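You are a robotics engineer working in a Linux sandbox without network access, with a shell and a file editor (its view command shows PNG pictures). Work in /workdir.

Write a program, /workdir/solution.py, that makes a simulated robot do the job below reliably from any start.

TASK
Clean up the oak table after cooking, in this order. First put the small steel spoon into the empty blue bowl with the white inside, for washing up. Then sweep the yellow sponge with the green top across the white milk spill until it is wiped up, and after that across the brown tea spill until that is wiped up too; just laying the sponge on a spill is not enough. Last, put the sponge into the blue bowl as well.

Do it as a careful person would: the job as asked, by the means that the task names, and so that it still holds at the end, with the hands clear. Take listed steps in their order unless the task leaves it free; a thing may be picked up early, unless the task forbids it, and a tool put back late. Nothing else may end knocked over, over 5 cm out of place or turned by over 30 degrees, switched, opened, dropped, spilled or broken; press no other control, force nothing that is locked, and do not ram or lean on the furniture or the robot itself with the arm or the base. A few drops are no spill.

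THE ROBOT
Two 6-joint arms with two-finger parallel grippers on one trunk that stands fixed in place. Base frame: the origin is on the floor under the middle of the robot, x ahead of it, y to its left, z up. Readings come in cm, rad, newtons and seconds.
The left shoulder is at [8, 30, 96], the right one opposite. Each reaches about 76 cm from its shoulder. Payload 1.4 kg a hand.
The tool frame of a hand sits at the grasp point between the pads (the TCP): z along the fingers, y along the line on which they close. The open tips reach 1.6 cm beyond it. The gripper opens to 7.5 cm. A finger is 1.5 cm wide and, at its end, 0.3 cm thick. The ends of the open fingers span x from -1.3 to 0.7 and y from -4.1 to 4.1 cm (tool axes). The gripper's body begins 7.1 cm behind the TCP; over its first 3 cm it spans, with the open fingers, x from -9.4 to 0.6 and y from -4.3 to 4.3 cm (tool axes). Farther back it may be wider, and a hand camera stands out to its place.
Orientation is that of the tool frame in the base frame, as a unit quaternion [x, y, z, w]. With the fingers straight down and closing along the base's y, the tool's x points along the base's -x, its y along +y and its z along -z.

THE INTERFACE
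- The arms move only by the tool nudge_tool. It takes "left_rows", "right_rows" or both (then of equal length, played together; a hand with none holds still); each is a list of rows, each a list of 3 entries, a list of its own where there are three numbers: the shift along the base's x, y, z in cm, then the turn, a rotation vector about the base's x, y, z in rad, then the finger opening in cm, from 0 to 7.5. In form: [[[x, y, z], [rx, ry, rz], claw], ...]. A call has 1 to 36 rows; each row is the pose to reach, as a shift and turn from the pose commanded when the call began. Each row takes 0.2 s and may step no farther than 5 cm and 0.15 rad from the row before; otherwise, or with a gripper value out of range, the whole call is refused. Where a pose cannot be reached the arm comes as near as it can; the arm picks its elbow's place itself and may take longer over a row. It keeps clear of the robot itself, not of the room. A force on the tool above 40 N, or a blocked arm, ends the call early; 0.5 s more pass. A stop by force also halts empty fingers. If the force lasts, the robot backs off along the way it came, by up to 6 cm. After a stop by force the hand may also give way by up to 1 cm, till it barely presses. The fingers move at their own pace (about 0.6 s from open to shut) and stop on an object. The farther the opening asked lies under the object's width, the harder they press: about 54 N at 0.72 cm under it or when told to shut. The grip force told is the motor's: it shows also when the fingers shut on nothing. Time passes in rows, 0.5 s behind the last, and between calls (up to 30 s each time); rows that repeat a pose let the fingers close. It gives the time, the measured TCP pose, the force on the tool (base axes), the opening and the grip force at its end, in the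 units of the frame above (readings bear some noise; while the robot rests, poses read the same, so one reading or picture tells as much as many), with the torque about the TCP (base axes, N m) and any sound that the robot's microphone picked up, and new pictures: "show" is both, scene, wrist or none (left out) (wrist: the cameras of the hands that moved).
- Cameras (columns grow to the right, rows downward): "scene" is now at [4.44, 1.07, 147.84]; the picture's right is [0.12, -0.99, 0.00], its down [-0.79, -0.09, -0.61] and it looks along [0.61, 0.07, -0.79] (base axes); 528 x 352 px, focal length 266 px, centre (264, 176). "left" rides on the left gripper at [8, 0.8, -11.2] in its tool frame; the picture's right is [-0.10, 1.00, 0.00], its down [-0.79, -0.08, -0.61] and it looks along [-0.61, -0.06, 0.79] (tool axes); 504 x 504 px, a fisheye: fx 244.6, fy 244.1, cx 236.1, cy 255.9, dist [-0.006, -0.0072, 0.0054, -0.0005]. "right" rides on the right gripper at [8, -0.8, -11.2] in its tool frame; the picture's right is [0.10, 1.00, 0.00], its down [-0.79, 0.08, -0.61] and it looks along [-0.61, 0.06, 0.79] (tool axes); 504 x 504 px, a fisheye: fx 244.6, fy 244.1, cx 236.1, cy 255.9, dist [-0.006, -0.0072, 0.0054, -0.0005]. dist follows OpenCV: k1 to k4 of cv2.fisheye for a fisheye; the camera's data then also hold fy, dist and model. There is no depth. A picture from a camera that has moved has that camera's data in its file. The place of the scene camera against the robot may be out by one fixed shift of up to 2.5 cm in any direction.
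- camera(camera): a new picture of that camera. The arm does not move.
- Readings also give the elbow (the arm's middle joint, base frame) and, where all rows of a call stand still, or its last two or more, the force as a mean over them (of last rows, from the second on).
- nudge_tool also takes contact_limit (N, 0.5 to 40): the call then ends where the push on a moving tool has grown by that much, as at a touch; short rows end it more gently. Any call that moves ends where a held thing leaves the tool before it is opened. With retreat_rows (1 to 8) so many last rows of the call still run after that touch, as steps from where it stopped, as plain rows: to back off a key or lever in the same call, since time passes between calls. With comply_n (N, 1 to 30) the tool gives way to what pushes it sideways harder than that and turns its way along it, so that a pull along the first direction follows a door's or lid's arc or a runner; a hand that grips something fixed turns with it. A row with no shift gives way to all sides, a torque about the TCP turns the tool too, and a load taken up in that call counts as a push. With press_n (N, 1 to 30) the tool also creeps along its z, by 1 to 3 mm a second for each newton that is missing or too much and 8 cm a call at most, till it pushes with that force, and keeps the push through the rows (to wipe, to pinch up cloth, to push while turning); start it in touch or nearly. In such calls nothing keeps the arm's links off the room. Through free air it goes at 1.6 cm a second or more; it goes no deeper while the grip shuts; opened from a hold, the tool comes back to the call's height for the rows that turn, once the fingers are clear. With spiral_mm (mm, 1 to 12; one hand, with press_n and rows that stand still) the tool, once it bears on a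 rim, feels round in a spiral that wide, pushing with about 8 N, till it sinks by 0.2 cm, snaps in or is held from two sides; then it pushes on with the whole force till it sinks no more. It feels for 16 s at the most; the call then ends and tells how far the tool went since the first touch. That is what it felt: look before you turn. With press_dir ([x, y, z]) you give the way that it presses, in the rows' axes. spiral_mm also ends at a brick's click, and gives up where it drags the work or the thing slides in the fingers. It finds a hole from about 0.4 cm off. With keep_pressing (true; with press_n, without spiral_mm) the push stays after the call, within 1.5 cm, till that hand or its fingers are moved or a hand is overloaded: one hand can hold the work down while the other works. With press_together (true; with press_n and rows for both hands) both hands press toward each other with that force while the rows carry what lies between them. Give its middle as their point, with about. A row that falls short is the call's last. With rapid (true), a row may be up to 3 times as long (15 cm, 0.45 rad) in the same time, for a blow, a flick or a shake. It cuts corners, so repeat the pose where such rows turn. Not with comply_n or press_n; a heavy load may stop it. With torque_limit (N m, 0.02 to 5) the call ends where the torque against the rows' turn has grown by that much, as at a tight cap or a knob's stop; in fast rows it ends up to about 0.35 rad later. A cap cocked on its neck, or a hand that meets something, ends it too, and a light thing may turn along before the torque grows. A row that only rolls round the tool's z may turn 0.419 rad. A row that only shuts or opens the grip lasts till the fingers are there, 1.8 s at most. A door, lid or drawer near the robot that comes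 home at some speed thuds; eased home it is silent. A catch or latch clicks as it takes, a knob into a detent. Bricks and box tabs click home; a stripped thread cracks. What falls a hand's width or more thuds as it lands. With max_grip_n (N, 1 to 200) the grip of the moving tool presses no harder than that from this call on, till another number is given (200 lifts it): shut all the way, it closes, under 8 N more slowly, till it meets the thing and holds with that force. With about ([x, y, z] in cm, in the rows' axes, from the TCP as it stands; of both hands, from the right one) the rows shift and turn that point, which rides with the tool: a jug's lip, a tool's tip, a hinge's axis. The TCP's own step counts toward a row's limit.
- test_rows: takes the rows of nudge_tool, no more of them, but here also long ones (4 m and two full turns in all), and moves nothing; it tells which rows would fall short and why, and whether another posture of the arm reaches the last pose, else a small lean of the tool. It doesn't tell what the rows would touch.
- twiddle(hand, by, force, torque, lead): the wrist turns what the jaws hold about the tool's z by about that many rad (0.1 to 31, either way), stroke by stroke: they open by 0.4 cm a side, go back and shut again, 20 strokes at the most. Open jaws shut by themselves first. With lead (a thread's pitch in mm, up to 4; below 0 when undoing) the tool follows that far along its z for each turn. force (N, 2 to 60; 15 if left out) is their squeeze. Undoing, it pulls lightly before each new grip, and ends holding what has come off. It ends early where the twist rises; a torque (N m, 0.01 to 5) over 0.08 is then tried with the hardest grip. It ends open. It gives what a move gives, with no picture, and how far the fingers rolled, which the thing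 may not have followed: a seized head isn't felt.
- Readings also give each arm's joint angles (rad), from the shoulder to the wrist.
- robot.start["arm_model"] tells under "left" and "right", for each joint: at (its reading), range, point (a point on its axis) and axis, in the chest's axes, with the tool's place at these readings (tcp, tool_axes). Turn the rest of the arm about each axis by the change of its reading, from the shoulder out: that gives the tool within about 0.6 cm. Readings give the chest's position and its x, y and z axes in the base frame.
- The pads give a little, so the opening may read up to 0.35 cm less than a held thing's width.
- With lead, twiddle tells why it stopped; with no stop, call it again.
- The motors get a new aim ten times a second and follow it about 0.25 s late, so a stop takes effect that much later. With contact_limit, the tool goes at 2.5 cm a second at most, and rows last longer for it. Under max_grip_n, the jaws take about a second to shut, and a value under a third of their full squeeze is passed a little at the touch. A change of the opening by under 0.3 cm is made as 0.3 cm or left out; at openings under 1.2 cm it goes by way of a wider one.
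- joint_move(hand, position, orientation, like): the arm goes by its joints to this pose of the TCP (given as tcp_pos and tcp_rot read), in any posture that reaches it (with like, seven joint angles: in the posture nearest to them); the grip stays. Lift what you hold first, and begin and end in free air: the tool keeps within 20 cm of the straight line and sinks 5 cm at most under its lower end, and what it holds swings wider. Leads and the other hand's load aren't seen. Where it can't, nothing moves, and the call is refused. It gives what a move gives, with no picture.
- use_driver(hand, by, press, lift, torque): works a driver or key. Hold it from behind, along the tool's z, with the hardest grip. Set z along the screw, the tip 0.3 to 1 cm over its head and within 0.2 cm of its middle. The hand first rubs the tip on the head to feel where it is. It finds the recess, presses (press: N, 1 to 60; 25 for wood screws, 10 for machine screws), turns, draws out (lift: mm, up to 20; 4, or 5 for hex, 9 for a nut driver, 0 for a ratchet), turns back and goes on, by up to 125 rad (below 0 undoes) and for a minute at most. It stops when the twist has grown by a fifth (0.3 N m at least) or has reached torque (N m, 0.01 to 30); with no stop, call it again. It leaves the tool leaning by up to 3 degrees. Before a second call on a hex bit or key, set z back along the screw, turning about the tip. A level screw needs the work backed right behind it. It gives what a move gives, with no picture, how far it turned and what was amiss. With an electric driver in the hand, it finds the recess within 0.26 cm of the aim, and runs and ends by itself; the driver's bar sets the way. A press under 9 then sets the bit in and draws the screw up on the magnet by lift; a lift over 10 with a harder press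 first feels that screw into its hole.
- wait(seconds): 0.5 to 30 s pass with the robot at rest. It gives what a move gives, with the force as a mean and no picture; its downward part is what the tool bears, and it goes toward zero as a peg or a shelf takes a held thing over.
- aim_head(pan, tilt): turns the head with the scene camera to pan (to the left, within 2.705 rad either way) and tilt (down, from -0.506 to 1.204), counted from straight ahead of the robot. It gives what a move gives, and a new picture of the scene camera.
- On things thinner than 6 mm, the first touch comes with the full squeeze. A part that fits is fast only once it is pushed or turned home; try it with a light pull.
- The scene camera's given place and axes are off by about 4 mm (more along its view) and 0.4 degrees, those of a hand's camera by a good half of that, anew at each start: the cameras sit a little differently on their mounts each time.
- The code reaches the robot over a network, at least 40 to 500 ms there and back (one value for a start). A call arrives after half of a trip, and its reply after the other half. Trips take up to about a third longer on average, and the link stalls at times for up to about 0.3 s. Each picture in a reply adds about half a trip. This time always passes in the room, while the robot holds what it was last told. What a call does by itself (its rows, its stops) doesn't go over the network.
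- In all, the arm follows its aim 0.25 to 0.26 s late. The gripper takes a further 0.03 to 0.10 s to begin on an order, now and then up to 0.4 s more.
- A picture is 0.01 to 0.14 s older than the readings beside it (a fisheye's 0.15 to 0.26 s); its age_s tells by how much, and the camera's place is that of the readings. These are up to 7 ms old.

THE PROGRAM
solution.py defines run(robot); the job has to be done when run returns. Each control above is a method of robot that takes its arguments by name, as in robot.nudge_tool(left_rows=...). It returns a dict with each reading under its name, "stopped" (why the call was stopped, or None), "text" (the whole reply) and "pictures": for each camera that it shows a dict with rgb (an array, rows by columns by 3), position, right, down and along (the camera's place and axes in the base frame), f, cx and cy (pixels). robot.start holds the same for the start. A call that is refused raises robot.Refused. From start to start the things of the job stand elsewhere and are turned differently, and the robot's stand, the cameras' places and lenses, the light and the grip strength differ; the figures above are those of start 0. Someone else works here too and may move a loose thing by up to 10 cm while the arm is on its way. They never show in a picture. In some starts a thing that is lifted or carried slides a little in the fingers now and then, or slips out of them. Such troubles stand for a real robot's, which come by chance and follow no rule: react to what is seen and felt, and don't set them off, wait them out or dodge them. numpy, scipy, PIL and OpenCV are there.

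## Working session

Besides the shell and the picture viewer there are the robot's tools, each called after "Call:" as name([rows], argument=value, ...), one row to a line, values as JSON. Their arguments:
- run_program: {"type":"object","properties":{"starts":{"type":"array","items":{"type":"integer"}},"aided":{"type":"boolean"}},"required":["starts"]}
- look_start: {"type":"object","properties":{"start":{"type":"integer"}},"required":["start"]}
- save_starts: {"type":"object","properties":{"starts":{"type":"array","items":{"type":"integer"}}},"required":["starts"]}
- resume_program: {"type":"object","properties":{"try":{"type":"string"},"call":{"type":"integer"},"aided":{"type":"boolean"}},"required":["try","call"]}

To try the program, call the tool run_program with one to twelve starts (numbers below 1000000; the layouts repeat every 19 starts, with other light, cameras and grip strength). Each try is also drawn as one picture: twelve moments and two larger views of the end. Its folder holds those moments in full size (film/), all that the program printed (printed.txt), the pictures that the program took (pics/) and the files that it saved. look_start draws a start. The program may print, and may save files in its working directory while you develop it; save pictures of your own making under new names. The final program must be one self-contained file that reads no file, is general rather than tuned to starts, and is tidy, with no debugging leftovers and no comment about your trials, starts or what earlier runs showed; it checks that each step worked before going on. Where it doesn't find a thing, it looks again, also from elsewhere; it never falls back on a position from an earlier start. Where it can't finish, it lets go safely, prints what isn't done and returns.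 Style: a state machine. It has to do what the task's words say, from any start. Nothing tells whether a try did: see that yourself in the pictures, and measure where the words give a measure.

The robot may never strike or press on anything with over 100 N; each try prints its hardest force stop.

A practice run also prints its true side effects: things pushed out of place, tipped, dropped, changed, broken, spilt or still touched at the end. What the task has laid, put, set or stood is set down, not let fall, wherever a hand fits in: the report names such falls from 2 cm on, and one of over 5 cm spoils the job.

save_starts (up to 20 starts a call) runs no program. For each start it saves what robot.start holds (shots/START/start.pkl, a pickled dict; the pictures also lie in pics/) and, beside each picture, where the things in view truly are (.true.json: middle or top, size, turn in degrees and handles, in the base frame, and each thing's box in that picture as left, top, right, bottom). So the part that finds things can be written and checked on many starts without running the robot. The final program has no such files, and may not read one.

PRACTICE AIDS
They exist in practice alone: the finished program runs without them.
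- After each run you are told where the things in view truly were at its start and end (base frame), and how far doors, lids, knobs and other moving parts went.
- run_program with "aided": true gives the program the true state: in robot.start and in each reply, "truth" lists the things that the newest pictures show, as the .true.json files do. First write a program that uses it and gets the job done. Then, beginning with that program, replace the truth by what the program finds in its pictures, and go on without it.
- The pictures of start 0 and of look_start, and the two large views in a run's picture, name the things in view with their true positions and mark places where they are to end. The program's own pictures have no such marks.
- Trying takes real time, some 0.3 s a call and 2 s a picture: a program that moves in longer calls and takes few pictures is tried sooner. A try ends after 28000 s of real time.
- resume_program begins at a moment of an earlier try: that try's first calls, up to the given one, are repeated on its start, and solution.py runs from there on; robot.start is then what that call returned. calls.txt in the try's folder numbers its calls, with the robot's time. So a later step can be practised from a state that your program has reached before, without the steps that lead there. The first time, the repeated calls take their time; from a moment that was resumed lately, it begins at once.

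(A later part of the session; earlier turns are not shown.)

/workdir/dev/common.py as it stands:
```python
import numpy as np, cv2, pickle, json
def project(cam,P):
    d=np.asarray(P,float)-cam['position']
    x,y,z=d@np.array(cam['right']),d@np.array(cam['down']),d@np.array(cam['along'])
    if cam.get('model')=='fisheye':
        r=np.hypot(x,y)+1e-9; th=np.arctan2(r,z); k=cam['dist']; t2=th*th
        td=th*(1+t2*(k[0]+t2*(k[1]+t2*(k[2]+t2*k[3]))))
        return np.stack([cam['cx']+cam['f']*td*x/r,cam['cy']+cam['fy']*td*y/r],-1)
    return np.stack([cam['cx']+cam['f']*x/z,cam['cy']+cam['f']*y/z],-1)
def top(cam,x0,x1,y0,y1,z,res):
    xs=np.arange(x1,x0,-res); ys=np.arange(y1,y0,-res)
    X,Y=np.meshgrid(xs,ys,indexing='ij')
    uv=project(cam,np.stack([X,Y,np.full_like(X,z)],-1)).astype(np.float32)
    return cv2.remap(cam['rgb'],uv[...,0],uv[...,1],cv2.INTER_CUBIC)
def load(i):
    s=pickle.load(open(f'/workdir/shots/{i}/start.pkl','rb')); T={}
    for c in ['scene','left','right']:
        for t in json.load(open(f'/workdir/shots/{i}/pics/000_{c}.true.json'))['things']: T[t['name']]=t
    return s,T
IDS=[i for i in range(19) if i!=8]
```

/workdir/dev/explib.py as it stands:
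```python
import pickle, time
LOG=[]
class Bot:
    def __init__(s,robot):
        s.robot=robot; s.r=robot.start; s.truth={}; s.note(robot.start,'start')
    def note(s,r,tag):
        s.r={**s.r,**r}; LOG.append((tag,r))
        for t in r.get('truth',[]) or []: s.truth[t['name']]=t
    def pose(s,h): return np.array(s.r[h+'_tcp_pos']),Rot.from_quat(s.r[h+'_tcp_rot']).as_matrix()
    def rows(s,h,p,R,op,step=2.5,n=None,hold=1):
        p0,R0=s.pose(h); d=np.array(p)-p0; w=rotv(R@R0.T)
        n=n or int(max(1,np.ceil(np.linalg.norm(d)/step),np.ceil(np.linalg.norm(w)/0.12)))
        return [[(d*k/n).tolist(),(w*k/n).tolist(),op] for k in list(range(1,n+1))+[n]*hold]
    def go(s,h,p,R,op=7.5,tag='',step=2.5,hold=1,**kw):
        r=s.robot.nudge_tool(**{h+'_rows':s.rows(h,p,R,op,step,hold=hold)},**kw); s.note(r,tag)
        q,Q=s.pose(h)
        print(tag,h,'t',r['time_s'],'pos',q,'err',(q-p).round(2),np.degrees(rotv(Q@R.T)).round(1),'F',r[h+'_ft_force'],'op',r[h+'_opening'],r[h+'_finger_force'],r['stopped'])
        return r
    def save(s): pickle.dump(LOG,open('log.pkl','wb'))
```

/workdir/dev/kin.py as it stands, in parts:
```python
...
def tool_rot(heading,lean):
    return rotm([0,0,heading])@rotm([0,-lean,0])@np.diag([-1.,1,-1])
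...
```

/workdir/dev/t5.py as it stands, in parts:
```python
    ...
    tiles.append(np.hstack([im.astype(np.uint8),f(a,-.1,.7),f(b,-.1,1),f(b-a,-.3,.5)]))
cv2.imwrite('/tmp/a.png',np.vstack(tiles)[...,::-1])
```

```bash
cd /workdir; cat dev/exp2.py dev/exp3.py dev/exp4.py; cat runs/005_start5/printed.txt; python3 - <<'E'
import sys; sys.path.insert(0,'dev')
from common import *
s,T=load(0)
print(s['arm_model'])
for k,v in T.items(): print(k,v)
print(s.keys())
E
nproc
```

```text
def run(robot):
    b=Bot(robot); T=b.truth
    try:
        for h,sg in(('left',1),('right',-1)):
            p,R=b.pose(h); b.go(h,p+[0,0,12],R,tag='up')
            b.go(h,[28,sg*45,103],tool_rot(sg*0.5,0),tag='park')
        b.note(robot.aim_head(pan=0,tilt=0.95),'scene')
        g=T['sponge']; c=np.array(g['centre']); k=np.array(g['corners'])[:,:2]
        e=max([k[1]-k[0],k[2]-k[1]],key=np.linalg.norm); yaw=np.arctan2(e[1],e[0])
        az=np.arctan2(c[1]-30,c[0]-6); yaw=az+(yaw-az+np.pi/2)%np.pi-np.pi/2
        lean=np.radians(47); R=tool_rot(yaw,lean)
        c=c-2*np.array([np.cos(yaw),np.sin(yaw),0])
        for z in (100,94,91,87.4):
            b.go('left',[c[0],c[1],z],R,tag='sponge',show='wrist')
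        p,_=b.pose('left')
        r=robot.nudge_tool(left_rows=[[[0,0,0],[0,0,0],0]]*8,max_grip_n=25,show='both'); b.note(r,'grip'); print(r['text'])
        b.go('left',p+[0,0,5],R,op=0,tag='lift',show='both')
        m=np.array(T['round steel masala box']['centre'])
        for name,off in (('milk',[-14,-26.8,0]),('tea',[-10,-42.3,0])):
            s=m+off
            az=np.arctan2(s[1]-30,s[0]-6); u=np.array([np.cos(az),np.sin(az),0]); v=np.array([-u[1],u[0],0]); R=tool_rot(az,lean)
            p=s-2*u+6.5*v
            b.go('left',[p[0],p[1],92],R,op=0,tag='over',show='both')
            b.go('left',[p[0],p[1],88.3],R,op=0,tag='low')
            r=robot.nudge_tool(left_rows=[[[0,0,0],[0,0,0],0]]*8,press_n=5,press_dir=[0,0,-1],show='both'); b.note(r,'press'); print(r['text'])
            for sg in(-1,1):
                rows=[[(sg*v*k).tolist(),[0,0,0],0] for k in range(1,14)]
                r=robot.nudge_tool(left_rows=rows,press_n=5,press_dir=[0,0,-1],show='both'); b.note(r,'wipe'); print('wipe',r['left_tcp_pos'],r['left_ft_force'],r['left_opening'],r['stopped'])
                if sg<0:
                    q,_=b.pose('left'); b.go('left',q+[0,0,5],R,op=0,tag='up')
                    b.go('left',q+[0,0,12]-6*v*sg+2*u*0,R,op=0,tag='look',show='both')
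                    b.go('left',q+[0,0,1],R,op=0,tag='down')
            q,_=b.pose('left'); b.go('left',q+[0,0,5],R,op=0,tag='up')
            b.go('left',[35,35,98],tool_rot(0,lean),op=0,tag='away',show='both')
    finally: b.save()
def run(robot):
    b=Bot(robot); T=b.truth
    def still(op,n,tag,**kw):
        r=robot.nudge_tool(left_rows=[[[0,0,0],[0,0,0],op]]*n,**kw); b.note(r,tag)
        print(tag,op,r['time_s'],r['left_tcp_pos'],r['left_ft_force'],r.get('left_mean force'),'op',r['left_opening'],r['left_finger_force'],r['stopped'],T['sponge']['centre'],T['sponge']['top_z'])
    try:
        p,R=b.pose('left'); b.go('left',p+[0,0,12],R,tag='up')
        for lean,off in((45,1.5),(20,0)):
            g=T['sponge']; c=np.array(g['centre']); k=np.array(g['corners'])[:,:2]
            e=max([k[1]-k[0],k[2]-k[1]],key=np.linalg.norm); yaw=np.arctan2(e[1],e[0])
            az=np.arctan2(c[1]-30,c[0]-6); yaw=az+(yaw-az+np.pi/2)%np.pi-np.pi/2
            R=tool_rot(yaw,np.radians(lean))
            c=c-off*np.array([np.cos(yaw),np.sin(yaw),0])
            for z in (98,93,90,87.6):
                b.go('left',[c[0],c[1],z],R,tag='sponge',show='wrist' if z<95 else 'none')
            for n in range(2): still(7.5,6,'touch',press_n=3,press_dir=[0,0,-1],show='wrist' if n else 'none')
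            for op in (5.5,5,4.5,4,3.3): still(op,3,'grip',show='wrist')
            still(4.3,3,'grip')
            p,_=b.pose('left')
            b.go('left',p+[0,0,7],R,op=4.3,tag='lift',show='wrist')
            b.go('left',p+[0,0,1.5],R,op=4.3,tag='down')
            still(4.3,8,'press',press_n=3,press_dir=[0,0,-1],show='wrist')
            still(7.5,3,'open')
            b.go('left',p+[0,0,9],R,tag='lift',show='wrist')
    finally: b.save()
def run(robot):
    b=Bot(robot); T=b.truth; h='right'
    def still(op,n,tag,**kw):
        r=robot.nudge_tool(right_rows=[[[0,0,0],[0,0,0],op]]*n,**kw); b.note(r,tag)
        print(tag,op,r['time_s'],r['right_tcp_pos'],r['right_ft_force'],'op',r['right_opening'],r['right_finger_force'],r['stopped'],[l for l in r['text'].split('\n') if 'sound' in l or 'heard' in l])
    def say(n): print('   ',{k:v for k,v in T[n].items() if k!='box'})
    def near(yaw,p): az=np.arctan2(p[1]+30,p[0]-6); return az+(yaw-az+np.pi/2)%np.pi-np.pi/2
    U=lambda a: np.array([np.cos(a),np.sin(a),0]); Z=np.array([0,0,1.])
    try:
        for hh,sg in(('left',1),('right',-1)):
            p,R=b.pose(hh); b.go(hh,p+[0,0,12],R,tag='up')
        b.go('left',[28,45,103],tool_rot(0.5,0.3),tag='park')
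        b.note(robot.aim_head(pan=0,tilt=0.95),'scene')
        B=np.array(T['cereal bowl']['centre']); B[2]=85
        slope=np.radians(30 if B[0]<55 else 14); lean=np.radians(35)
        sp=T['steel spice spoon']; yaw=np.radians(sp['yaw']); hp=np.array(sp['centre'])+2.3*U(yaw); hd=near(yaw,hp); R=tool_rot(hd,lean)
        for z in (99,93,90,87.8): b.go(h,[hp[0],hp[1],z],R,op=7.5 if z>90 else 3.5,tag='spoon',show='wrist' if z==93 else 'none')
        still(3.5,8,'touch',press_n=3,press_dir=[0,0,-1],show='wrist'); say('steel spice spoon')
        still(0,6,'grip',show='wrist'); say('steel spice spoon')
        p,_=b.pose(h); b.go(h,p+[0,0,6],R,op=0,tag='lift',show='wrist'); say('steel spice spoon')
        b.go(h,[p[0],p[1],99],R,op=0,tag='lift')
        hd=np.arctan2(B[1]+30,B[0]-6)-0.7; R=tool_rot(hd,lean-slope)
        tip=(-2.2,2.4) if slope>.4 else (-4.8,4.6)
        r=tip[0]+9.3*np.cos(slope)-0.7*np.sin(slope); z=tip[1]+9.3*np.sin(slope)+0.7*np.cos(slope)
        P=B-r*U(hd)+z*Z
        for dz in(7,4,2,0): b.go(h,P+dz*Z,R,op=0,tag='place',show='both' if dz in(7,0) else 'none'); say('steel spice spoon')
        still(2.5,5,'open',show='both'); say('steel spice spoon')
        b.go(h,P+8*Z,R,op=2.5,tag='lift',show='wrist'); say('steel spice spoon')
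        g=T['sponge']; c=np.array(g['centre']); k=np.array(g['corners'])[:,:2]
        e=max([k[1]-k[0],k[2]-k[1]],key=np.linalg.norm); yaw=near(np.arctan2(e[1],e[0]),c); lean=np.radians(30); R=tool_rot(yaw,lean); c=c-1*U(yaw)
        for z in (100,94,91,87.6): b.go(h,[c[0],c[1],z],R,tag='sponge',show='both' if z in(100,94) else 'none')
        still(7.5,7,'touch',press_n=3,press_dir=[0,0,-1]); still(4.2,5,'grip')
        p,_=b.pose(h); b.go(h,[p[0],p[1],99],R,op=4.2,tag='lift',show='wrist')
        hd+=np.pi/2 if slope>.4 else 0.5; R=tool_rot(hd,lean); P=B-1*U(hd)+(1.5+4.3)*Z
        for dz in(8,4,2,0): b.go(h,P+dz*Z,R,op=4.2,tag='place',show='both' if dz in(8,0) else 'none'); say('sponge')
        still(6.8,5,'open',show='both'); say('sponge')
        b.go(h,P+10*Z,R,op=6.8,tag='lift',show='wrist'); say('sponge'); say('steel spice spoon')
        b.go('right',[28,-45,103],tool_rot(-0.5,0.3),tag='park',show='scene')
    finally: b.save()
up left t 1.6 pos [ 39.21  30.14 100.25] err [-0.12  0.04 -0.78] [0.  0.5 0.1] F [-3.3, 1.3, -3.0] op 7.51 0.0 None
up right t 3.4 pos [ 39.25 -30.07  99.93] err [-0.16 -0.05 -0.52] [-0.   0.8  0.1] F [-2.1, 0.4, -2.6] op 7.51 0.0 None
park left t 5.8 pos [ 28.27  45.17 103.4 ] err [0.27 0.17 0.4 ] [ 0.6 -0.1  0.1] F [4.4, 1.5, 3.5] op 7.51 0.0 None
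spoon right t 9.4 pos [ 42.51 -15.87  99.75] err [0.09 0.01 0.75] [-0.2 -0.7  0.6] F [-1.8, -1.4, -0.3] op 7.51 0.0 None
spoon right t 10.8 pos [ 42.63 -15.82  93.29] err [0.21 0.06 0.29] [-0.2 -0.3 -0.2] F [0.2, 0.2, 2.2] op 7.51 0.0 None
spoon right t 12.0 pos [ 42.29 -15.97  89.85] err [-0.13 -0.09 -0.15] [-0.2  0.2 -0.6] F [-4.5, -3.0, -1.5] op 3.49 0.1 None
spoon right t 13.0 pos [ 42.64 -15.84  88.04] err [0.22 0.04 0.24] [ 0.3 -0.6 -0.2] F [0.8, 0.3, 1.5] op 3.49 0.0 None
touch 3.5 15.2 [42.63, -15.86, 86.33] [-0.5, 0.1, 5.8] op 3.51 0.3 None []
    {'name': 'steel spice spoon', 'centre': [44.3, -17.2, 85.6], 'size': [14.0, 3.3, 1.3], 'yaw': 145.0, 'tilt': 0, 'foot_top_z': [85.0, 86.3], 'handles': [[42.2, -15.7, 85.7]]}
grip 0 17.3 [42.71, -15.85, 86.31] [0.8, 1.7, 4.6] op 1.21 56.7 None []
    {'name': 'steel spice spoon', 'centre': [44.7, -16.8, 85.6], 'size': [14.0, 3.3, 1.3], 'yaw': 144.0, 'tilt': 2, 'foot_top_z': [84.9, 86.4], 'handles': [[42.7, -15.3, 85.7]]}
lift right t 18.7 pos [ 42.2  -16.11  90.67] err [-0.51 -0.26 -1.64] [-0.8  2.   0.2] F [-0.8, 0.4, -2.6] op 1.21 56.6 None
    {'name': 'steel spice spoon', 'centre': [44.1, -17.1, 89.8], 'size': [14.0, 3.3, 1.3], 'yaw': 144.0, 'tilt': 2, 'foot_top_z': [89.0, 90.6], 'handles': [[42.1, -15.6, 90.0]]}
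lift right t 20.4 pos [ 42.91 -15.72  98.75] err [ 0.2   0.13 -0.25] [0.2 0.3 0.1] F [0.4, 0.6, -2.2] op 1.21 57.0 None
place right t 22.8 pos [ 54.49 -32.13 100.07] err [-0.72  0.73  0.54] [-0.9 -0.7 -0.3] F [5.4, 0.1, 3.1] op 1.21 56.6 None
    {'name': 'steel spice spoon', 'centre': [57.3, -34.2, 101.5], 'size': [14.0, 3.3, 1.3], 'yaw': 133.0, 'tilt': 9, 'foot_top_z': [99.7, 103.3], 'handles': [[55.6, -32.4, 101.9]]}
place right t 24.1 pos [ 55.79 -32.98  98.12] err [ 0.58 -0.12  1.59] [ 0.  -3.8 -0. ] F [-12.1, 0.5, -4.9] op 1.21 56.4 None
    {'name': 'steel spice spoon', 'centre': [57.3, -34.9, 97.0], 'size': [14.0, 3.3, 1.3], 'yaw': 134.0, 'tilt': 11, 'foot_top_z': [95.0, 98.9], 'handles': [[55.5, -33.2, 97.5]]}
place right t 25.3 pos [ 54.81 -32.76  93.82] err [-0.4   0.1  -0.71] [0.4 2.2 0.2] F [-2.4, -0.3, 0.2] op 1.21 57.3 None
    {'name': 'steel spice spoon', 'centre': [56.2, -34.8, 92.3], 'size': [14.0, 3.3, 1.3], 'yaw': 133.0, 'tilt': 15, 'foot_top_z': [89.9, 94.7], 'handles': [[54.5, -33.1, 93.0]]}
place right t 26.3 pos [ 55.24 -32.82  91.98] err [ 0.03  0.04 -0.55] [0.1 0.6 0.2] F [5.2, -0.8, 2.3] op 1.21 56.3 None
    {'name': 'steel spice spoon', 'centre': [56.7, -34.9, 90.6], 'size': [14.0, 3.3, 1.3], 'yaw': 134.0, 'tilt': 14, 'foot_top_z': [88.3, 92.8], 'handles': [[55.1, -33.1, 91.2]]}
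open 2.5 28.2 [55.25, -32.84, 91.97] [0.5, -0.3, 1.5] op 2.5 0.0 None []
    {'name': 'steel spice spoon', 'centre': [55.7, -33.8, 89.6], 'size': [14.0, 3.3, 1.3], 'yaw': 134.0, 'tilt': 32, 'foot_top_z': [85.3, 93.9], 'handles': [[54.2, -32.3, 91.0]]}
lift right t 29.7 pos [ 54.8  -32.82  97.85] err [-0.41  0.04 -2.68] [0.1 1.8 0.1] F [7.7, -0.4, 1.1] op 2.5 0.1 None
    {'name': 'steel spice spoon', 'centre': [55.7, -33.8, 89.6], 'size': [14.0, 3.3, 1.3], 'yaw': 134.0, 'tilt': 32, 'foot_top_z': [85.3, 93.9], 'handles': [[54.2, -32.4, 91.0]]}
sponge right t 35.0 pos [ 42.01   1.81 100.58] err [ 1.53 -3.16  0.58] [ -0.    2.4 -14. ] F [7.4, 3.6, 3.6] op 7.51 0.0 None
sponge right t 36.4 pos [40.19  4.47 93.96] err [-0.29 -0.5  -0.04] [-0.2  0.6  0.1] F [-10.2, -7.8, -4.5] op 7.51 0.0 None
sponge right t 37.8 pos [40.84  5.43 91.85] err [0.36 0.46 0.85] [ 1.  -1.   0.4] F [0.7, 0.3, 1.2] op 7.51 0.0 None
sponge right t 39.0 pos [40.09  5.12 87.96] err [-0.39  0.15  0.36] [0.6 0.6 0.1] F [-1.7, -1.2, 2.6] op 7.51 0.0 None
touch 7.5 40.9 [40.15, 5.23, 86.93] [0.8, -0.5, 2.0] op 7.51 0.0 None []
grip 4.2 42.7 [40.17, 5.16, 86.78] [-2.0, -1.7, 0.5] op 4.19 0.0 None []
lift right t 44.3 pos [40.02  4.96 97.37] err [-0.15 -0.2  -1.63] [-0.7  1.   0.1] F [8.3, 4.8, 2.6] op 4.19 0.1 None
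place right t 49.0 pos [ 57.02 -35.32  99.55] err [-0.03  0.17  0.75] [-1.1 -0.1  0.4] F [-7.2, 1.4, -2.4] op 4.19 0.1 None
    {'name': 'sponge', 'centre': [39.6, 5.6, 88.3], 'corners': [[42.6, 1.7, 86.3], [39.7, 10.5, 86.4], [36.7, 9.6, 90.2], [39.6, 0.7, 90.1]], 'top_z': 91.5}
place right t 50.3 pos [ 57.18 -35.53  94.97] err [ 0.13 -0.04  0.17] [-0.5  0.4 -0.2] F [-8.5, 0.8, -2.5] op 4.19 0.1 None
    {'name': 'sponge', 'centre': [39.6, 5.6, 88.3], 'corners': [[42.6, 1.7, 86.3], [39.7, 10.5, 86.4], [36.7, 9.6, 90.2], [39.6, 0.7, 90.1]], 'top_z': 91.5}
place right t 51.3 pos [ 57.07 -35.59  92.61] err [ 0.02 -0.1  -0.19] [ 0.1  0.3 -0.1] F [-3.2, 1.5, -0.1] op 4.19 0.0 None
    {'name': 'sponge', 'centre': [39.6, 5.6, 88.3], 'corners': [[42.6, 1.7, 86.3], [39.7, 10.5, 86.4], [36.7, 9.6, 90.2], [39.6, 0.7, 90.1]], 'top_z': 91.5}
place right t 52.3 pos [ 56.94 -35.46  90.6 ] err [-0.11  0.03 -0.2 ] [ 0.1 -0.2 -0. ] F [1.1, -1.0, 0.4] op 4.19 0.0 None
    {'name': 'sponge', 'centre': [39.6, 5.6, 88.3], 'corners': [[42.6, 1.7, 86.3], [39.7, 10.5, 86.4], [36.7, 9.6, 90.2], [39.6, 0.7, 90.1]], 'top_z': 91.5}
open 6.8 54.2 [56.94, -35.41, 90.59] [0.5, 0.7, 1.1] op 6.8 0.1 None []
    {'name': 'sponge', 'centre': [39.6, 5.6, 88.3], 'corners': [[42.6, 1.7, 86.3], [39.7, 10.5, 86.4], [36.7, 9.6, 90.2], [39.6, 0.7, 90.1]], 'top_z': 91.5}
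lift right t 56.1 pos [ 57.13 -35.39 101.49] err [0.08 0.1  0.69] [ 0.  -1.3  0.1] F [-0.5, -0.8, 0.2] op 6.8 0.0 None
    {'name': 'sponge', 'centre': [39.6, 5.6, 88.3], 'corners': [[42.6, 1.7, 86.3], [39.7, 10.5, 86.4], [36.7, 9.6, 90.2], [39.6, 0.7, 90.1]], 'top_z': 91.5}
    {'name': 'steel spice spoon', 'centre': [55.9, -34.1, 89.5], 'size': [14.0, 3.3, 1.3], 'yaw': 134.0, 'tilt': 32, 'foot_top_z': [85.3, 93.7], 'handles': [[54.5, -32.6, 90.9]]}
park right t 59.5 pos [ 28.29 -45.25 102.13] err [ 0.29 -0.25 -0.87] [-0.2  1.1 -0.7] F [3.1, -1.0, 1.9] op 7.51 0.1 None
{'left': {'at': [-0.00506, 0.46443, 0.0, 1.62455, 1.04371, 1.57062, -0.00454], 'range': [[-2.58309, 3.01942], [-1.53589, 2.05949], [0.0, 0.0], [0.03491, 3.05433], [-1.53589, 1.53589], [0.03491, 3.10669], [-2.05949, 2.05949]], 'point': [[6.0, 30.0, -4.09], [8.0, 30.01, 0.0], [8.0, 30.01, 0.0], [19.82, 30.07, 23.6], [44.08, 30.19, 16.68], [48.09, 30.21, 9.32], [44.18, 30.19, 5.75]], 'axis': [[0.0, 0.0, -1.0], [-0.005, 1.0, 0.0], [0.0, 0.0, 0.0], [-0.005, 1.0, 0.0], [-0.005, 1.0, 0.0], [1.0, 0.005, 0.0089], [-0.0089, 0.0001, 1.0]], 'slides': [False, False, False, False, False, False, False], 'tcp': [39.89, 30.19, -7.39], 'tool_axes': [[-1.0, -0.0004, -0.0089], [-0.0004, 1.0, -0.0001], [0.0089, -0.0001, -1.0]]}, 'right': {'at': [-0.00454, 0.1405, 0.0, 2.06577, 0.94684, 1.56626, -0.00384], 'range': [[-2.58309, 3.01942], [-1.53589, 2.05949], [0.0, 0.0], [0.03491, 3.05433], [-1.53589, 1.53589], [0.03491, 3.10669], [-2.05949, 2.05949]], 'point': [[6.0, -30.0, -4.09], [8.0, -30.01, 0.0], [8.0, -30.01, 0.0], [11.7, -30.02, 26.14], [34.98, -30.13, 16.42], [38.84, -30.15, 8.98], [34.85, -30.11, 5.5]], 'axis': [[0.0, 0.0, 1.0], [0.0045, 1.0, 0.0], [0.0, 0.0, 0.0], [0.0045, 1.0, 0.0], [0.0045, 1.0, 0.0], [-0.9999, 0.0045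, 0.0116], [-0.0116, 0.0047, -0.9999]], 'slides': [False, False, False, False, False, False, False], 'tcp': [30.3, -30.05, -7.55], 'tool_axes': [[-0.9999, 0.0007, 0.0116], [0.0008, 1.0, 0.0047], [-0.0116, 0.0047, -0.9999]]}}
steel spice spoon {'name': 'steel spice spoon', 'centre': [43.5, 3.7, 85.6], 'size': [14.0, 3.3, 1.3], 'yaw': 16.0, 'tilt': 0, 'foot_top_z': [85.0, 86.3], 'handles': [[45.9, 4.4, 85.7]], 'box': [408, 307, 456, 354]}
cereal bowl {'name': 'cereal bowl', 'centre': [50.5, -25.2, 88.4], 'size': [15.0, 14.8, 6.8], 'yaw': -78.0, 'tilt': 0, 'foot_top_z': [85.0, 91.8], 'box': [231, 340, 288, 363]}
sponge {'name': 'sponge', 'centre': [48.3, 24.6, 86.6], 'corners': [[53.7, 24.7, 85.3], [46.1, 29.5, 86.7], [42.9, 24.5, 85.3], [50.5, 19.7, 85.3]], 'top_z': 88.2, 'box': [442, 324, 488, 369]}
salt cup {'name': 'salt cup', 'centre': [70.6, 45.2, 86.8], 'size': [6.5, 6.3, 2.8], 'yaw': -90.0, 'tilt': 0, 'foot_top_z': [85.4, 88.2], 'box': [435, 378, 453, 390]}
red chilli powder cup {'name': 'red chilli powder cup', 'centre': [74.0, 38.3, 86.8], 'size': [6.5, 6.3, 2.8], 'yaw': -90.0, 'tilt': 0, 'foot_top_z': [85.4, 88.2], 'box': [416, 386, 435, 397]}
round steel masala box {'name': 'round steel masala box', 'centre': [76.1, 44.3, 86.7], 'size': [20.6, 20.6, 3.4], 'yaw': -90.0, 'tilt': 0, 'foot_top_z': [85.0, 88.4], 'box': [399, 365, 462, 407]}
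turmeric cup {'name': 'turmeric cup', 'centre': [74.8, 51.1, 86.8], 'size': [5.9, 5.7, 2.8], 'yaw': -90.0, 'tilt': 0, 'foot_top_z': [85.4, 88.2], 'box': [436, 381, 452, 392]}
coriander powder cup {'name': 'coriander powder cup', 'centre': [80.7, 39.6, 86.8], 'size': [6.5, 6.3, 2.8], 'yaw': -90.0, 'tilt': 0, 'foot_top_z': [85.4, 88.2], 'box': [405, 393, 424, 404]}
dry mango powder cup {'name': 'dry mango powder cup', 'centre': [80.6, 47.0, 86.8], 'size': [6.5, 6.3, 2.8], 'yaw': -90.0, 'tilt': 0, 'foot_top_z': [85.4, 88.2], 'box': [418, 389, 435, 400]}
wooden tikki presser {'name': 'wooden tikki presser', 'centre': [73.0, -43.5, 90.8], 'size': [9.0, 9.0, 11.6], 'yaw': -90.0, 'tilt': 0, 'foot_top_z': [85.0, 96.6], 'handles': [[73.0, -43.5, 92.5]], 'box': [104, 377, 147, 439]}
dict_keys(['stopped', 'text', 'time_s', 'left_tcp_pos', 'left_tcp_rot', 'left_ft_force', 'left_ft_torque', 'left_opening', 'left_finger_force', 'left_joint angles', 'left_elbow', 'right_tcp_pos', 'right_tcp_rot', 'right_ft_force', 'right_ft_torque', 'right_opening', 'right_finger_force', 'right_joint angles', 'right_elbow', 'chest position', 'chest axes', 'head pan, tilt', 'pictures', 'arm_model'])
2
```

View /workdir/start0/pics/000_scene.png

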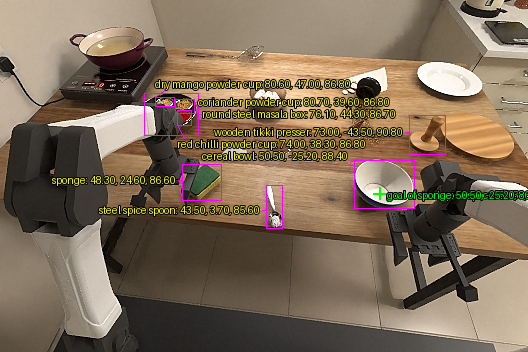

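View /workdir/runs/005_start5/film.png

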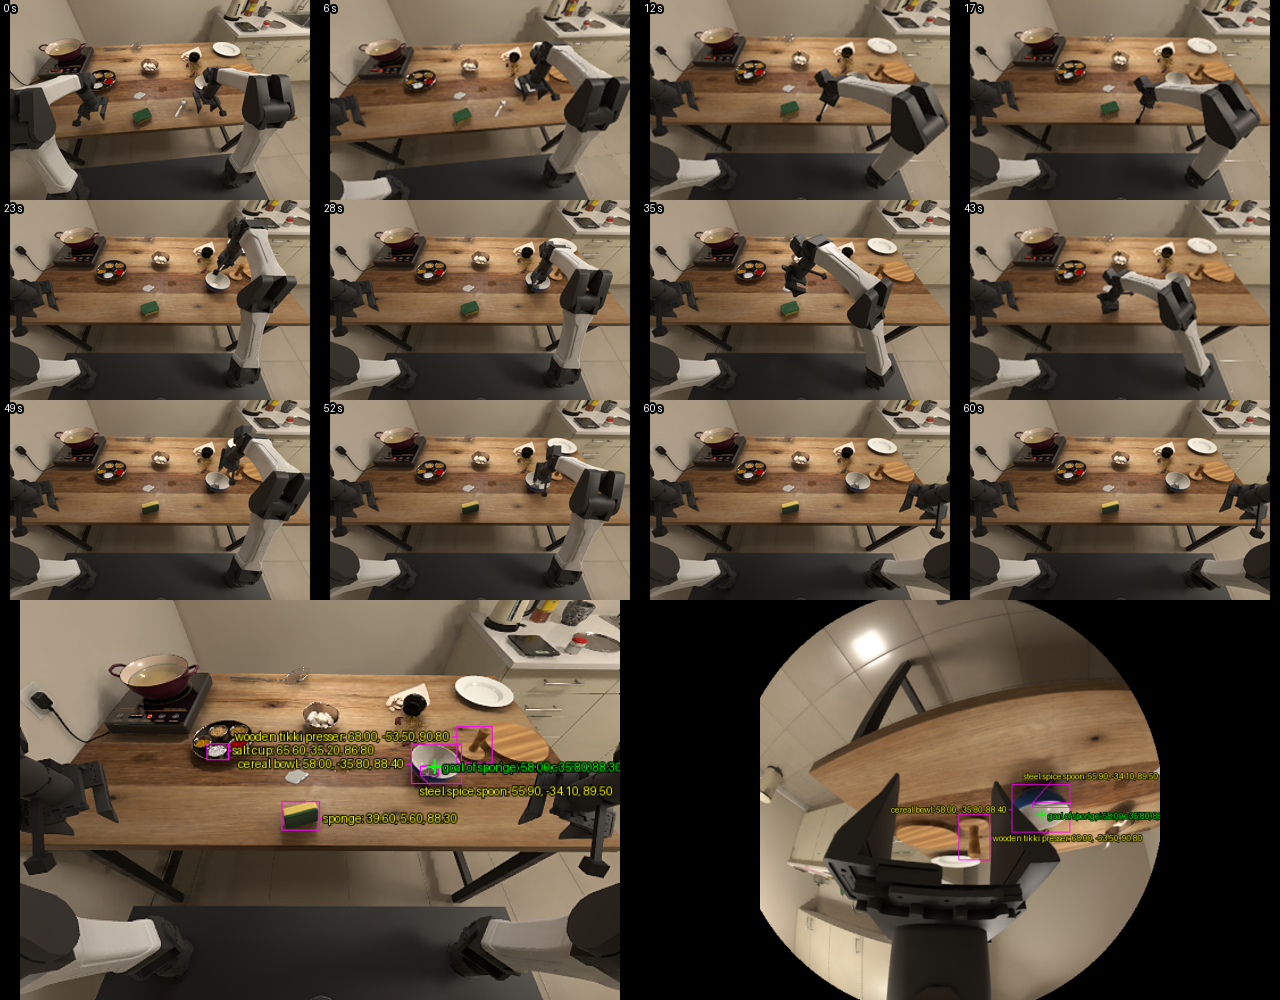

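```bash
cd /workdir/dev; cat > exp5.py <<'E'
def run(robot):
    b=Bot(robot)
    try:
        def both(tl,tr):
            L=b.rows('left',*tl,7.5,n=10); R=b.rows('right',*tr,7.5,n=10)
            b.note(robot.nudge_tool(left_rows=L,right_rows=R),'mv')
        (pl,Rl),(pr,Rr)=b.pose('left'),b.pose('right')
        both((pl+[0,0,12],Rl),(pr+[0,0,12],Rr))
        both(([28,45,103],tool_rot(0.5,0.3)),([28,-45,103],tool_rot(-0.5,0.3)))
        for pan,tilt in((0,0.95),(-0.2,0.8),(0.2,0.8)):
            b.note(robot.aim_head(pan=pan,tilt=tilt),'scene')
    finally: b.save()
E
cat kin.py explib.py exp5.py > ../solution.py
```

```text
(no output)
```

Call:
run_program(starts=[19,20,21,22,23,24,25,26,28,29,30,31], aided=true)

```text
start 19: the program ran to its end; ended at 10 s after 5 calls; force stops 0; side effects: sponge was laid on the spill, not wiped over it; picture: runs/006_start19/film.png
truly, at the start (base frame, cm): steel spice spoon middle [43.5, 3.7, 85.6], turned 16.0 degrees; cereal bowl middle [50.5, -25.2, 88.4], turned -78.0 degrees; sponge middle [48.3, 24.6, 86.6]; salt cup middle [70.6, 45.2, 86.8], turned -90.0 degrees; red chilli powder cup middle [74.0, 38.3, 86.8], turned -90.0 degrees; round steel masala box middle [76.1, 44.3, 86.7], turned -90.0 degrees; turmeric cup middle [74.8, 51.1, 86.8], turned -90.0 degrees; coriander powder cup middle [80.7, 39.6, 86.8], turned -90.0 degrees; dry mango powder cup middle [80.6, 47.0, 86.8], turned -90.0 degrees; wooden tikki presser middle [73.0, -43.5, 90.8], turned -90.0 degrees
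truly, at the end (base frame, cm): steel spice spoon middle [43.5, 3.7, 85.6], turned 16.0 degrees; cereal bowl middle [50.5, -25.2, 88.4], turned -78.0 degrees; sponge middle [48.3, 24.6, 86.6]

start 20: the program ran to its end; ended at 10 s after 5 calls; force stops 0; side effects: sponge was laid on the spill, not wiped over it; picture: runs/006_start20/film.png
truly, at the start (base frame, cm): steel spice spoon middle [42.8, -6.2, 85.6], turned -39.0 degrees; cereal bowl middle [51.2, -28.6, 88.4], turned -109.0 degrees; sponge middle [33.8, 10.6, 86.6]; salt cup middle [60.6, 40.2, 86.8], turned -90.0 degrees; red chilli powder cup middle [64.0, 33.3, 86.8], turned -90.0 degrees; round steel masala box middle [66.1, 39.3, 86.7], turned -90.0 degrees; turmeric cup middle [64.8, 46.1, 86.8], turned -90.0 degrees; coriander powder cup middle [70.7, 34.6, 86.8], turned -90.0 degrees; dry mango powder cup middle [70.6, 42.0, 86.8], turned -90.0 degrees; wooden tikki presser middle [63.0, -48.5, 90.8], turned -90.0 degrees; long dried red chilli middle [68.9, -26.5, 85.5], turned -90.0 degrees; boiled plump grey arbi middle [74.7, 3.4, 86.7]; hob's higher key middle [75.0, 57.5, 90.8], slid to -0.0 (shut 0.0, open 0.2)
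truly, at the end (base frame, cm): steel spice spoon middle [42.8, -6.2, 85.6], turned -39.0 degrees; cereal bowl middle [51.2, -28.6, 88.4], turned -109.0 degrees; sponge middle [33.8, 10.6, 86.6]; salt cup middle [60.6, 40.2, 86.8], turned -90.0 degrees; wooden tikki presser middle [63.0, -48.5, 90.8], turned -90.0 degrees; turmeric cup middle [64.8, 46.1, 86.8], turned -90.0 degrees; red chilli powder cup middle [64.0, 33.3, 86.8], turned -90.0 degrees; round steel masala box middle [66.1, 39.3, 86.7], turned -90.0 degrees
truly, parts that move: hob's higher key slides from 0 (shut) to 2 (open) mm: -0 at the start, -0 to -0 on the way, -0 at the end

start 21: the program ran to its end; ended at 10 s after 5 calls; force stops 0; side effects: sponge was laid on the spill, not wiped over it; picture: runs/006_start21/film.png
truly, at the start (base frame, cm): steel spice spoon middle [42.7, -1.5, 85.6], turned -88.0 degrees; cereal bowl middle [54.5, -30.2, 88.4], turned 159.0 degrees; sponge middle [44.7, 24.4, 86.6]; wooden tikki presser middle [73.0, -43.5, 90.8], turned -90.0 degrees; long dried red chilli middle [78.9, -21.5, 85.5], turned -90.0 degrees; salt cup middle [70.6, 45.2, 86.8], turned -90.0 degrees; red chilli powder cup middle [74.0, 38.3, 86.8], turned -90.0 degrees
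truly, at the end (base frame, cm): steel spice spoon middle [42.7, -1.5, 85.6], turned -88.0 degrees; cereal bowl middle [54.5, -30.2, 88.4], turned 159.0 degrees; sponge middle [44.7, 24.4, 86.6]

start 22: the program ran to its end; ended at 11 s after 5 calls; force stops 0; side effects: sponge was laid on the spill, not wiped over it; picture: runs/006_start22/film.png
truly, at the start (base frame, cm): steel spice spoon middle [50.9, -16.4, 85.6], turned -53.0 degrees; cereal bowl middle [51.2, -34.6, 88.4], turned -33.0 degrees; sponge middle [44.0, 5.8, 86.6]; salt cup middle [65.6, 40.2, 86.8], turned -90.0 degrees; red chilli powder cup middle [69.0, 33.3, 86.8], turned -90.0 degrees; round steel masala box middle [71.1, 39.3, 86.7], turned -90.0 degrees; turmeric cup middle [69.8, 46.1, 86.8], turned -90.0 degrees; coriander powder cup middle [75.7, 34.6, 86.8], turned -90.0 degrees; dry mango powder cup middle [75.6, 42.0, 86.8], turned -90.0 degrees; wooden tikki presser middle [68.0, -48.5, 90.8], turned -90.0 degrees; long dried red chilli middle [73.9, -26.5, 85.5], turned -90.0 degrees
truly, at the end (base frame, cm): steel spice spoon middle [50.9, -16.4, 85.6], turned -53.0 degrees; cereal bowl middle [51.2, -34.6, 88.4], turned -33.0 degrees; sponge middle [44.0, 5.8, 86.6]; salt cup middle [65.6, 40.2, 86.8], turned -90.0 degrees; wooden tikki presser middle [68.0, -48.5, 90.8], turned -90.0 degrees

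start 23: the program ran to its end; ended at 10 s after 5 calls; force stops 0; side effects: sponge was laid on the spill, not wiped over it; picture: runs/006_start23/film.png
truly, at the start (base frame, cm): steel spice spoon middle [38.1, -3.8, 85.6], turned -100.0 degrees; cereal bowl middle [51.9, -22.2, 88.4], turned -80.0 degrees; sponge middle [43.1, 15.6, 86.6]; salt cup middle [65.6, 45.2, 86.8], turned -90.0 degrees; red chilli powder cup middle [69.0, 38.3, 86.8], turned -90.0 degrees; round steel masala box middle [71.1, 44.3, 86.7], turned -90.0 degrees; turmeric cup middle [69.8, 51.1, 86.8], turned -90.0 degrees; coriander powder cup middle [75.7, 39.6, 86.8], turned -90.0 degrees; wooden tikki presser middle [68.0, -43.5, 90.8], turned -90.0 degrees; dry mango powder cup middle [75.6, 47.0, 86.8], turned -90.0 degrees; long dried red chilli middle [73.9, -21.5, 85.5], turned -90.0 degrees
truly, at the end (base frame, cm): steel spice spoon middle [38.1, -3.8, 85.6], turned -100.0 degrees; cereal bowl middle [51.9, -22.2, 88.4], turned -80.0 degrees; sponge middle [43.1, 15.6, 86.6]; salt cup middle [65.6, 45.2, 86.8], turned -90.0 degrees; wooden tikki presser middle [68.0, -43.5, 90.8], turned -90.0 degrees

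start 24: the program ran to its end; ended at 9 s after 5 calls; force stops 0; side effects: sponge was laid on the spill, not wiped over it; picture: runs/006_start24/film.png
truly, at the start (base frame, cm): steel spice spoon middle [44.3, -17.2, 85.6], turned 145.0 degrees; cereal bowl middle [58.0, -35.8, 88.4], turned -55.0 degrees; sponge middle [40.1, 5.9, 86.6]; salt cup middle [65.6, 35.2, 86.8], turned -90.0 degrees; red chilli powder cup middle [69.0, 28.3, 86.8], turned -90.0 degrees; round steel masala box middle [71.1, 34.3, 86.7], turned -90.0 degrees; turmeric cup middle [69.8, 41.1, 86.8], turned -90.0 degrees; long dried red chilli middle [73.9, -31.5, 85.5], turned -90.0 degrees; coriander powder cup middle [75.7, 29.6, 86.8], turned -90.0 degrees; dry mango powder cup middle [75.6, 37.0, 86.8], turned -90.0 degrees; wooden tikki presser middle [68.0, -53.5, 90.8], turned -90.0 degrees
truly, at the end (base frame, cm): steel spice spoon middle [44.3, -17.2, 85.6], turned 145.0 degrees; cereal bowl middle [58.0, -35.8, 88.4], turned -55.0 degrees; sponge middle [40.1, 5.9, 86.6]; salt cup middle [65.6, 35.2, 86.8], turned -90.0 degrees; wooden tikki presser middle [68.0, -53.5, 90.8], turned -90.0 degrees

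start 25: the program ran to its end; ended at 11 s after 5 calls; force stops 0; side effects: sponge was laid on the spill, not wiped over it; picture: runs/006_start25/film.png
truly, at the start (base frame, cm): steel spice spoon middle [39.1, -7.1, 85.6], turned -85.0 degrees; cereal bowl middle [55.9, -34.7, 88.4], turned -158.0 degrees; sponge middle [50.7, 5.2, 86.6]; salt cup middle [70.6, 40.2, 86.8], turned -90.0 degrees; red chilli powder cup middle [74.0, 33.3, 86.8], turned -90.0 degrees; wooden tikki presser middle [73.0, -48.5, 90.8], turned -90.0 degrees; round steel masala box middle [76.1, 39.3, 86.7], turned -90.0 degrees; long dried red chilli middle [78.9, -26.5, 85.5], turned -90.0 degrees; turmeric cup middle [74.8, 46.1, 86.8], turned -90.0 degrees; coriander powder cup middle [80.7, 34.6, 86.8], turned -90.0 degrees; dry mango powder cup middle [80.6, 42.0, 86.8], turned -90.0 degrees
truly, at the end (base frame, cm): steel spice spoon middle [39.1, -7.1, 85.6], turned -85.0 degrees; cereal bowl middle [55.9, -34.7, 88.4], turned -158.0 degrees; sponge middle [50.7, 5.2, 86.6]

start 26: the program ran to its end; ended at 9 s after 5 calls; force stops 0; side effects: sponge was laid on the spill, not wiped over it; picture: runs/006_start26/film.png
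truly, at the start (base frame, cm): steel spice spoon middle [33.6, -15.2, 85.6], turned -82.0 degrees; cereal bowl middle [49.5, -13.8, 88.4], turned 71.0 degrees; sponge middle [40.4, 10.6, 86.6]; red chilli powder cup middle [64.0, 38.3, 86.8], turned -90.0 degrees; salt cup middle [60.6, 45.2, 86.8], turned -90.0 degrees; wooden tikki presser middle [63.0, -43.5, 90.8], turned -90.0 degrees; long dried red chilli middle [68.9, -21.5, 85.5], turned -90.0 degrees; round steel masala box middle [66.1, 44.3, 86.7], turned -90.0 degrees; coriander powder cup middle [70.7, 39.6, 86.8], turned -90.0 degrees; turmeric cup middle [64.8, 51.1, 86.8], turned -90.0 degrees; dry mango powder cup middle [70.6, 47.0, 86.8], turned -90.0 degrees; round wooden board middle [68.0, -61.0, 86.0], turned -70.0 degrees; curled dried red chilli middle [79.3, -21.4, 85.7], turned -90.0 degrees; boiled round knobbed arbi middle [77.5, 9.2, 88.4]; leaf-shaped steel bowl middle [78.0, 9.8, 87.6], turned -90.0 degrees; boiled oval cream arbi middle [80.3, 13.4, 87.1]
truly, at the end (base frame, cm): steel spice spoon middle [33.6, -15.2, 85.6], turned -82.0 degrees; cereal bowl middle [49.5, -13.8, 88.4], turned 71.0 degrees; sponge middle [40.4, 10.6, 86.6]; salt cup middle [60.6, 45.2, 86.8], turned -90.0 degrees; wooden tikki presser middle [63.0, -43.5, 90.8], turned -90.0 degrees; red chilli powder cup middle [64.0, 38.3, 86.8], turned -90.0 degrees; turmeric cup middle [64.8, 51.1, 86.8], turned -90.0 degrees; round steel masala box middle [66.1, 44.3, 86.7], turned -90.0 degrees

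start 28: the program ran to its end; ended at 10 s after 5 calls; force stops 0; side effects: sponge was laid on the spill, not wiped over it; picture: runs/006_start28/film.png
truly, at the start (base frame, cm): steel spice spoon middle [34.1, -3.1, 85.6], turned -117.0 degrees; cereal bowl middle [52.0, -23.8, 88.4], turned 175.0 degrees; sponge middle [31.8, 11.8, 86.6]; red chilli powder cup middle [64.0, 38.3, 86.8], turned -90.0 degrees; salt cup middle [60.6, 45.2, 86.8], turned -90.0 degrees; round steel masala box middle [66.1, 44.3, 86.7], turned -90.0 degrees; coriander powder cup middle [70.7, 39.6, 86.8], turned -90.0 degrees; turmeric cup middle [64.8, 51.1, 86.8], turned -90.0 degrees; wooden tikki presser middle [63.0, -43.5, 90.8], turned -90.0 degrees; dry mango powder cup middle [70.6, 47.0, 86.8], turned -90.0 degrees; long dried red chilli middle [68.9, -21.5, 85.5], turned -90.0 degrees; boiled plump grey arbi middle [74.7, 8.4, 86.7]; boiled round knobbed arbi middle [77.5, 9.2, 88.4]; leaf-shaped steel bowl middle [78.0, 9.8, 87.6], turned -90.0 degrees; boiled oval cream arbi middle [80.3, 13.4, 87.1]; boiled long tapered arbi middle [79.6, 11.0, 86.5]
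truly, at the end (base frame, cm): steel spice spoon middle [34.1, -3.1, 85.6], turned -117.0 degrees; cereal bowl middle [52.0, -23.8, 88.4], turned 175.0 degrees; sponge middle [31.8, 11.8, 86.6]; salt cup middle [60.6, 45.2, 86.8], turned -90.0 degrees; wooden tikki presser middle [63.0, -43.5, 90.8], turned -90.0 degrees; red chilli powder cup middle [64.0, 38.3, 86.8], turned -90.0 degrees; turmeric cup middle [64.8, 51.1, 86.8], turned -90.0 degrees; round steel masala box middle [66.1, 44.3, 86.7], turned -90.0 degrees

start 29: the program ran to its end; ended at 10 s after 5 calls; force stops 0; side effects: sponge was laid on the spill, not wiped over it; picture: runs/006_start29/film.png
truly, at the start (base frame, cm): steel spice spoon middle [34.8, -5.5, 85.6], turned 153.0 degrees; cereal bowl middle [47.7, -29.1, 88.4], turned -7.0 degrees; sponge middle [37.8, 17.4, 86.6]; red chilli powder cup middle [64.0, 38.3, 86.8], turned -90.0 degrees; salt cup middle [60.6, 45.2, 86.8], turned -90.0 degrees; round steel masala box middle [66.1, 44.3, 86.7], turned -90.0 degrees; coriander powder cup middle [70.7, 39.6, 86.8], turned -90.0 degrees; turmeric cup middle [64.8, 51.1, 86.8], turned -90.0 degrees; wooden tikki presser middle [63.0, -43.5, 90.8], turned -90.0 degrees; dry mango powder cup middle [70.6, 47.0, 86.8], turned -90.0 degrees; long dried red chilli middle [68.9, -21.5, 85.5], turned -90.0 degrees; boiled plump grey arbi middle [74.7, 8.4, 86.7]; boiled round knobbed arbi middle [77.5, 9.2, 88.4]; leaf-shaped steel bowl middle [78.0, 9.8, 87.6], turned -90.0 degrees; boiled oval cream arbi middle [80.3, 13.4, 87.1]; boiled long tapered arbi middle [79.6, 11.0, 86.5]
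truly, at the end (base frame, cm): steel spice spoon middle [34.8, -5.5, 85.6], turned 153.0 degrees; cereal bowl middle [47.7, -29.1, 88.4], turned -7.0 degrees; sponge middle [37.8, 17.4, 86.6]; salt cup middle [60.6, 45.2, 86.8], turned -90.0 degrees; wooden tikki presser middle [63.0, -43.5, 90.8], turned -90.0 degrees; red chilli powder cup middle [64.0, 38.3, 86.8], turned -90.0 degrees; turmeric cup middle [64.8, 51.1, 86.8], turned -90.0 degrees; round steel masala box middle [66.1, 44.3, 86.7], turned -90.0 degrees

start 30: the program ran to its end; ended at 10 s after 5 calls; force stops 0; side effects: sponge was laid on the spill, not wiped over it; picture: runs/006_start30/film.png
truly, at the start (base frame, cm): steel spice spoon middle [42.1, 4.5, 85.5], turned 180.0 degrees; cereal bowl middle [51.4, -23.5, 88.4], turned -18.0 degrees; sponge middle [51.4, 16.9, 86.6]; red chilli powder cup middle [74.0, 48.3, 86.8], turned -90.0 degrees; salt cup middle [70.6, 55.2, 86.8], turned -90.0 degrees; wooden tikki presser middle [73.0, -33.5, 90.8], turned -90.0 degrees; round steel masala box middle [76.1, 54.3, 86.7], turned -90.0 degrees
truly, at the end (base frame, cm): steel spice spoon middle [42.1, 4.5, 85.5], turned 180.0 degrees; cereal bowl middle [51.4, -23.5, 88.4], turned -18.0 degrees; sponge middle [51.4, 16.9, 86.6]

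start 31: the program ran to its end; ended at 11 s after 5 calls; force stops 0; side effects: sponge was laid on the spill, not wiped over it; picture: runs/006_start31/film.png
truly, at the start (base frame, cm): steel spice spoon middle [40.0, -13.1, 85.6], turned 153.0 degrees; cereal bowl middle [48.2, -33.6, 88.4], turned -63.0 degrees; sponge middle [39.6, 3.4, 86.6]; salt cup middle [60.6, 35.2, 86.8], turned -90.0 degrees; red chilli powder cup middle [64.0, 28.3, 86.8], turned -90.0 degrees; round steel masala box middle [66.1, 34.3, 86.7], turned -90.0 degrees; turmeric cup middle [64.8, 41.1, 86.8], turned -90.0 degrees; coriander powder cup middle [70.7, 29.6, 86.8], turned -90.0 degrees; dry mango powder cup middle [70.6, 37.0, 86.8], turned -90.0 degrees; long dried red chilli middle [68.9, -31.5, 85.5], turned -90.0 degrees; wooden tikki presser middle [63.0, -53.5, 90.8], turned -90.0 degrees; hob's higher key middle [75.0, 52.5, 90.8], slid to -0.0 (shut 0.0, open 0.2)
truly, at the end (base frame, cm): steel spice spoon middle [40.0, -13.1, 85.6], turned 153.0 degrees; cereal bowl middle [48.2, -33.6, 88.4], turned -63.0 degrees; sponge middle [39.6, 3.4, 86.6]; salt cup middle [60.6, 35.2, 86.8], turned -90.0 degrees; wooden tikki presser middle [63.0, -53.5, 90.8], turned -90.0 degrees; turmeric cup middle [64.8, 41.1, 86.8], turned -90.0 degrees; red chilli powder cup middle [64.0, 28.3, 86.8], turned -90.0 degrees; round steel masala box middle [66.1, 34.3, 86.7], turned -90.0 degrees
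truly, parts that move: hob's higher key slides from 0 (shut) to 2 (open) mm: -0 at the start, -0 to -0 on the way, -0 at the end
```

```bash
cd /workdir/dev; cat > ds.py <<'E'
import pickle,glob,numpy as np
def logs(pat):
    for d in sorted(glob.glob('/workdir/runs/'+pat)):
        try: L=pickle.load(open(d+'/log.pkl','rb'))
        except FileNotFoundError: continue
        T={}
        for tag,r in L:
            for t in r.get('truth') or []: T.setdefault(t['name'],t)
        yield d.split('/')[-1],L,T
def masala(T):
    if 'round steel masala box' in T: return np.array(T['round steel masala box']['centre'])*[1,1,0]+[0,0,85]
    return np.array(T['wooden tikki presser']['centre'])*[1,1,0]+[3.1,87.8,85]
E
cat > t6.py <<'E'
from ds import *; from common import top; import cv2
ims=[]
for n,L,T in logs('006_*'):
    m=masala(T); p=[r for t,r in L if t=='scene'][0]['pictures']['scene']
    im=top(p,m[0]-24,m[0]+6,m[1]-76,m[1]-18,85,0.14).copy(); cv2.putText(im,n,(2,12),0,0.45,(255,255,0)); ims.append(im)
h=min(i.shape[0] for i in ims); w=min(i.shape[1] for i in ims); ims=[i[:h,:w] for i in ims]
cv2.imwrite('/tmp/a.png',np.vstack([np.hstack(ims[k:k+3]) for k in range(0,12,3)])[...,::-1])
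E
python3 t6.py
```

```text
(no output)
```

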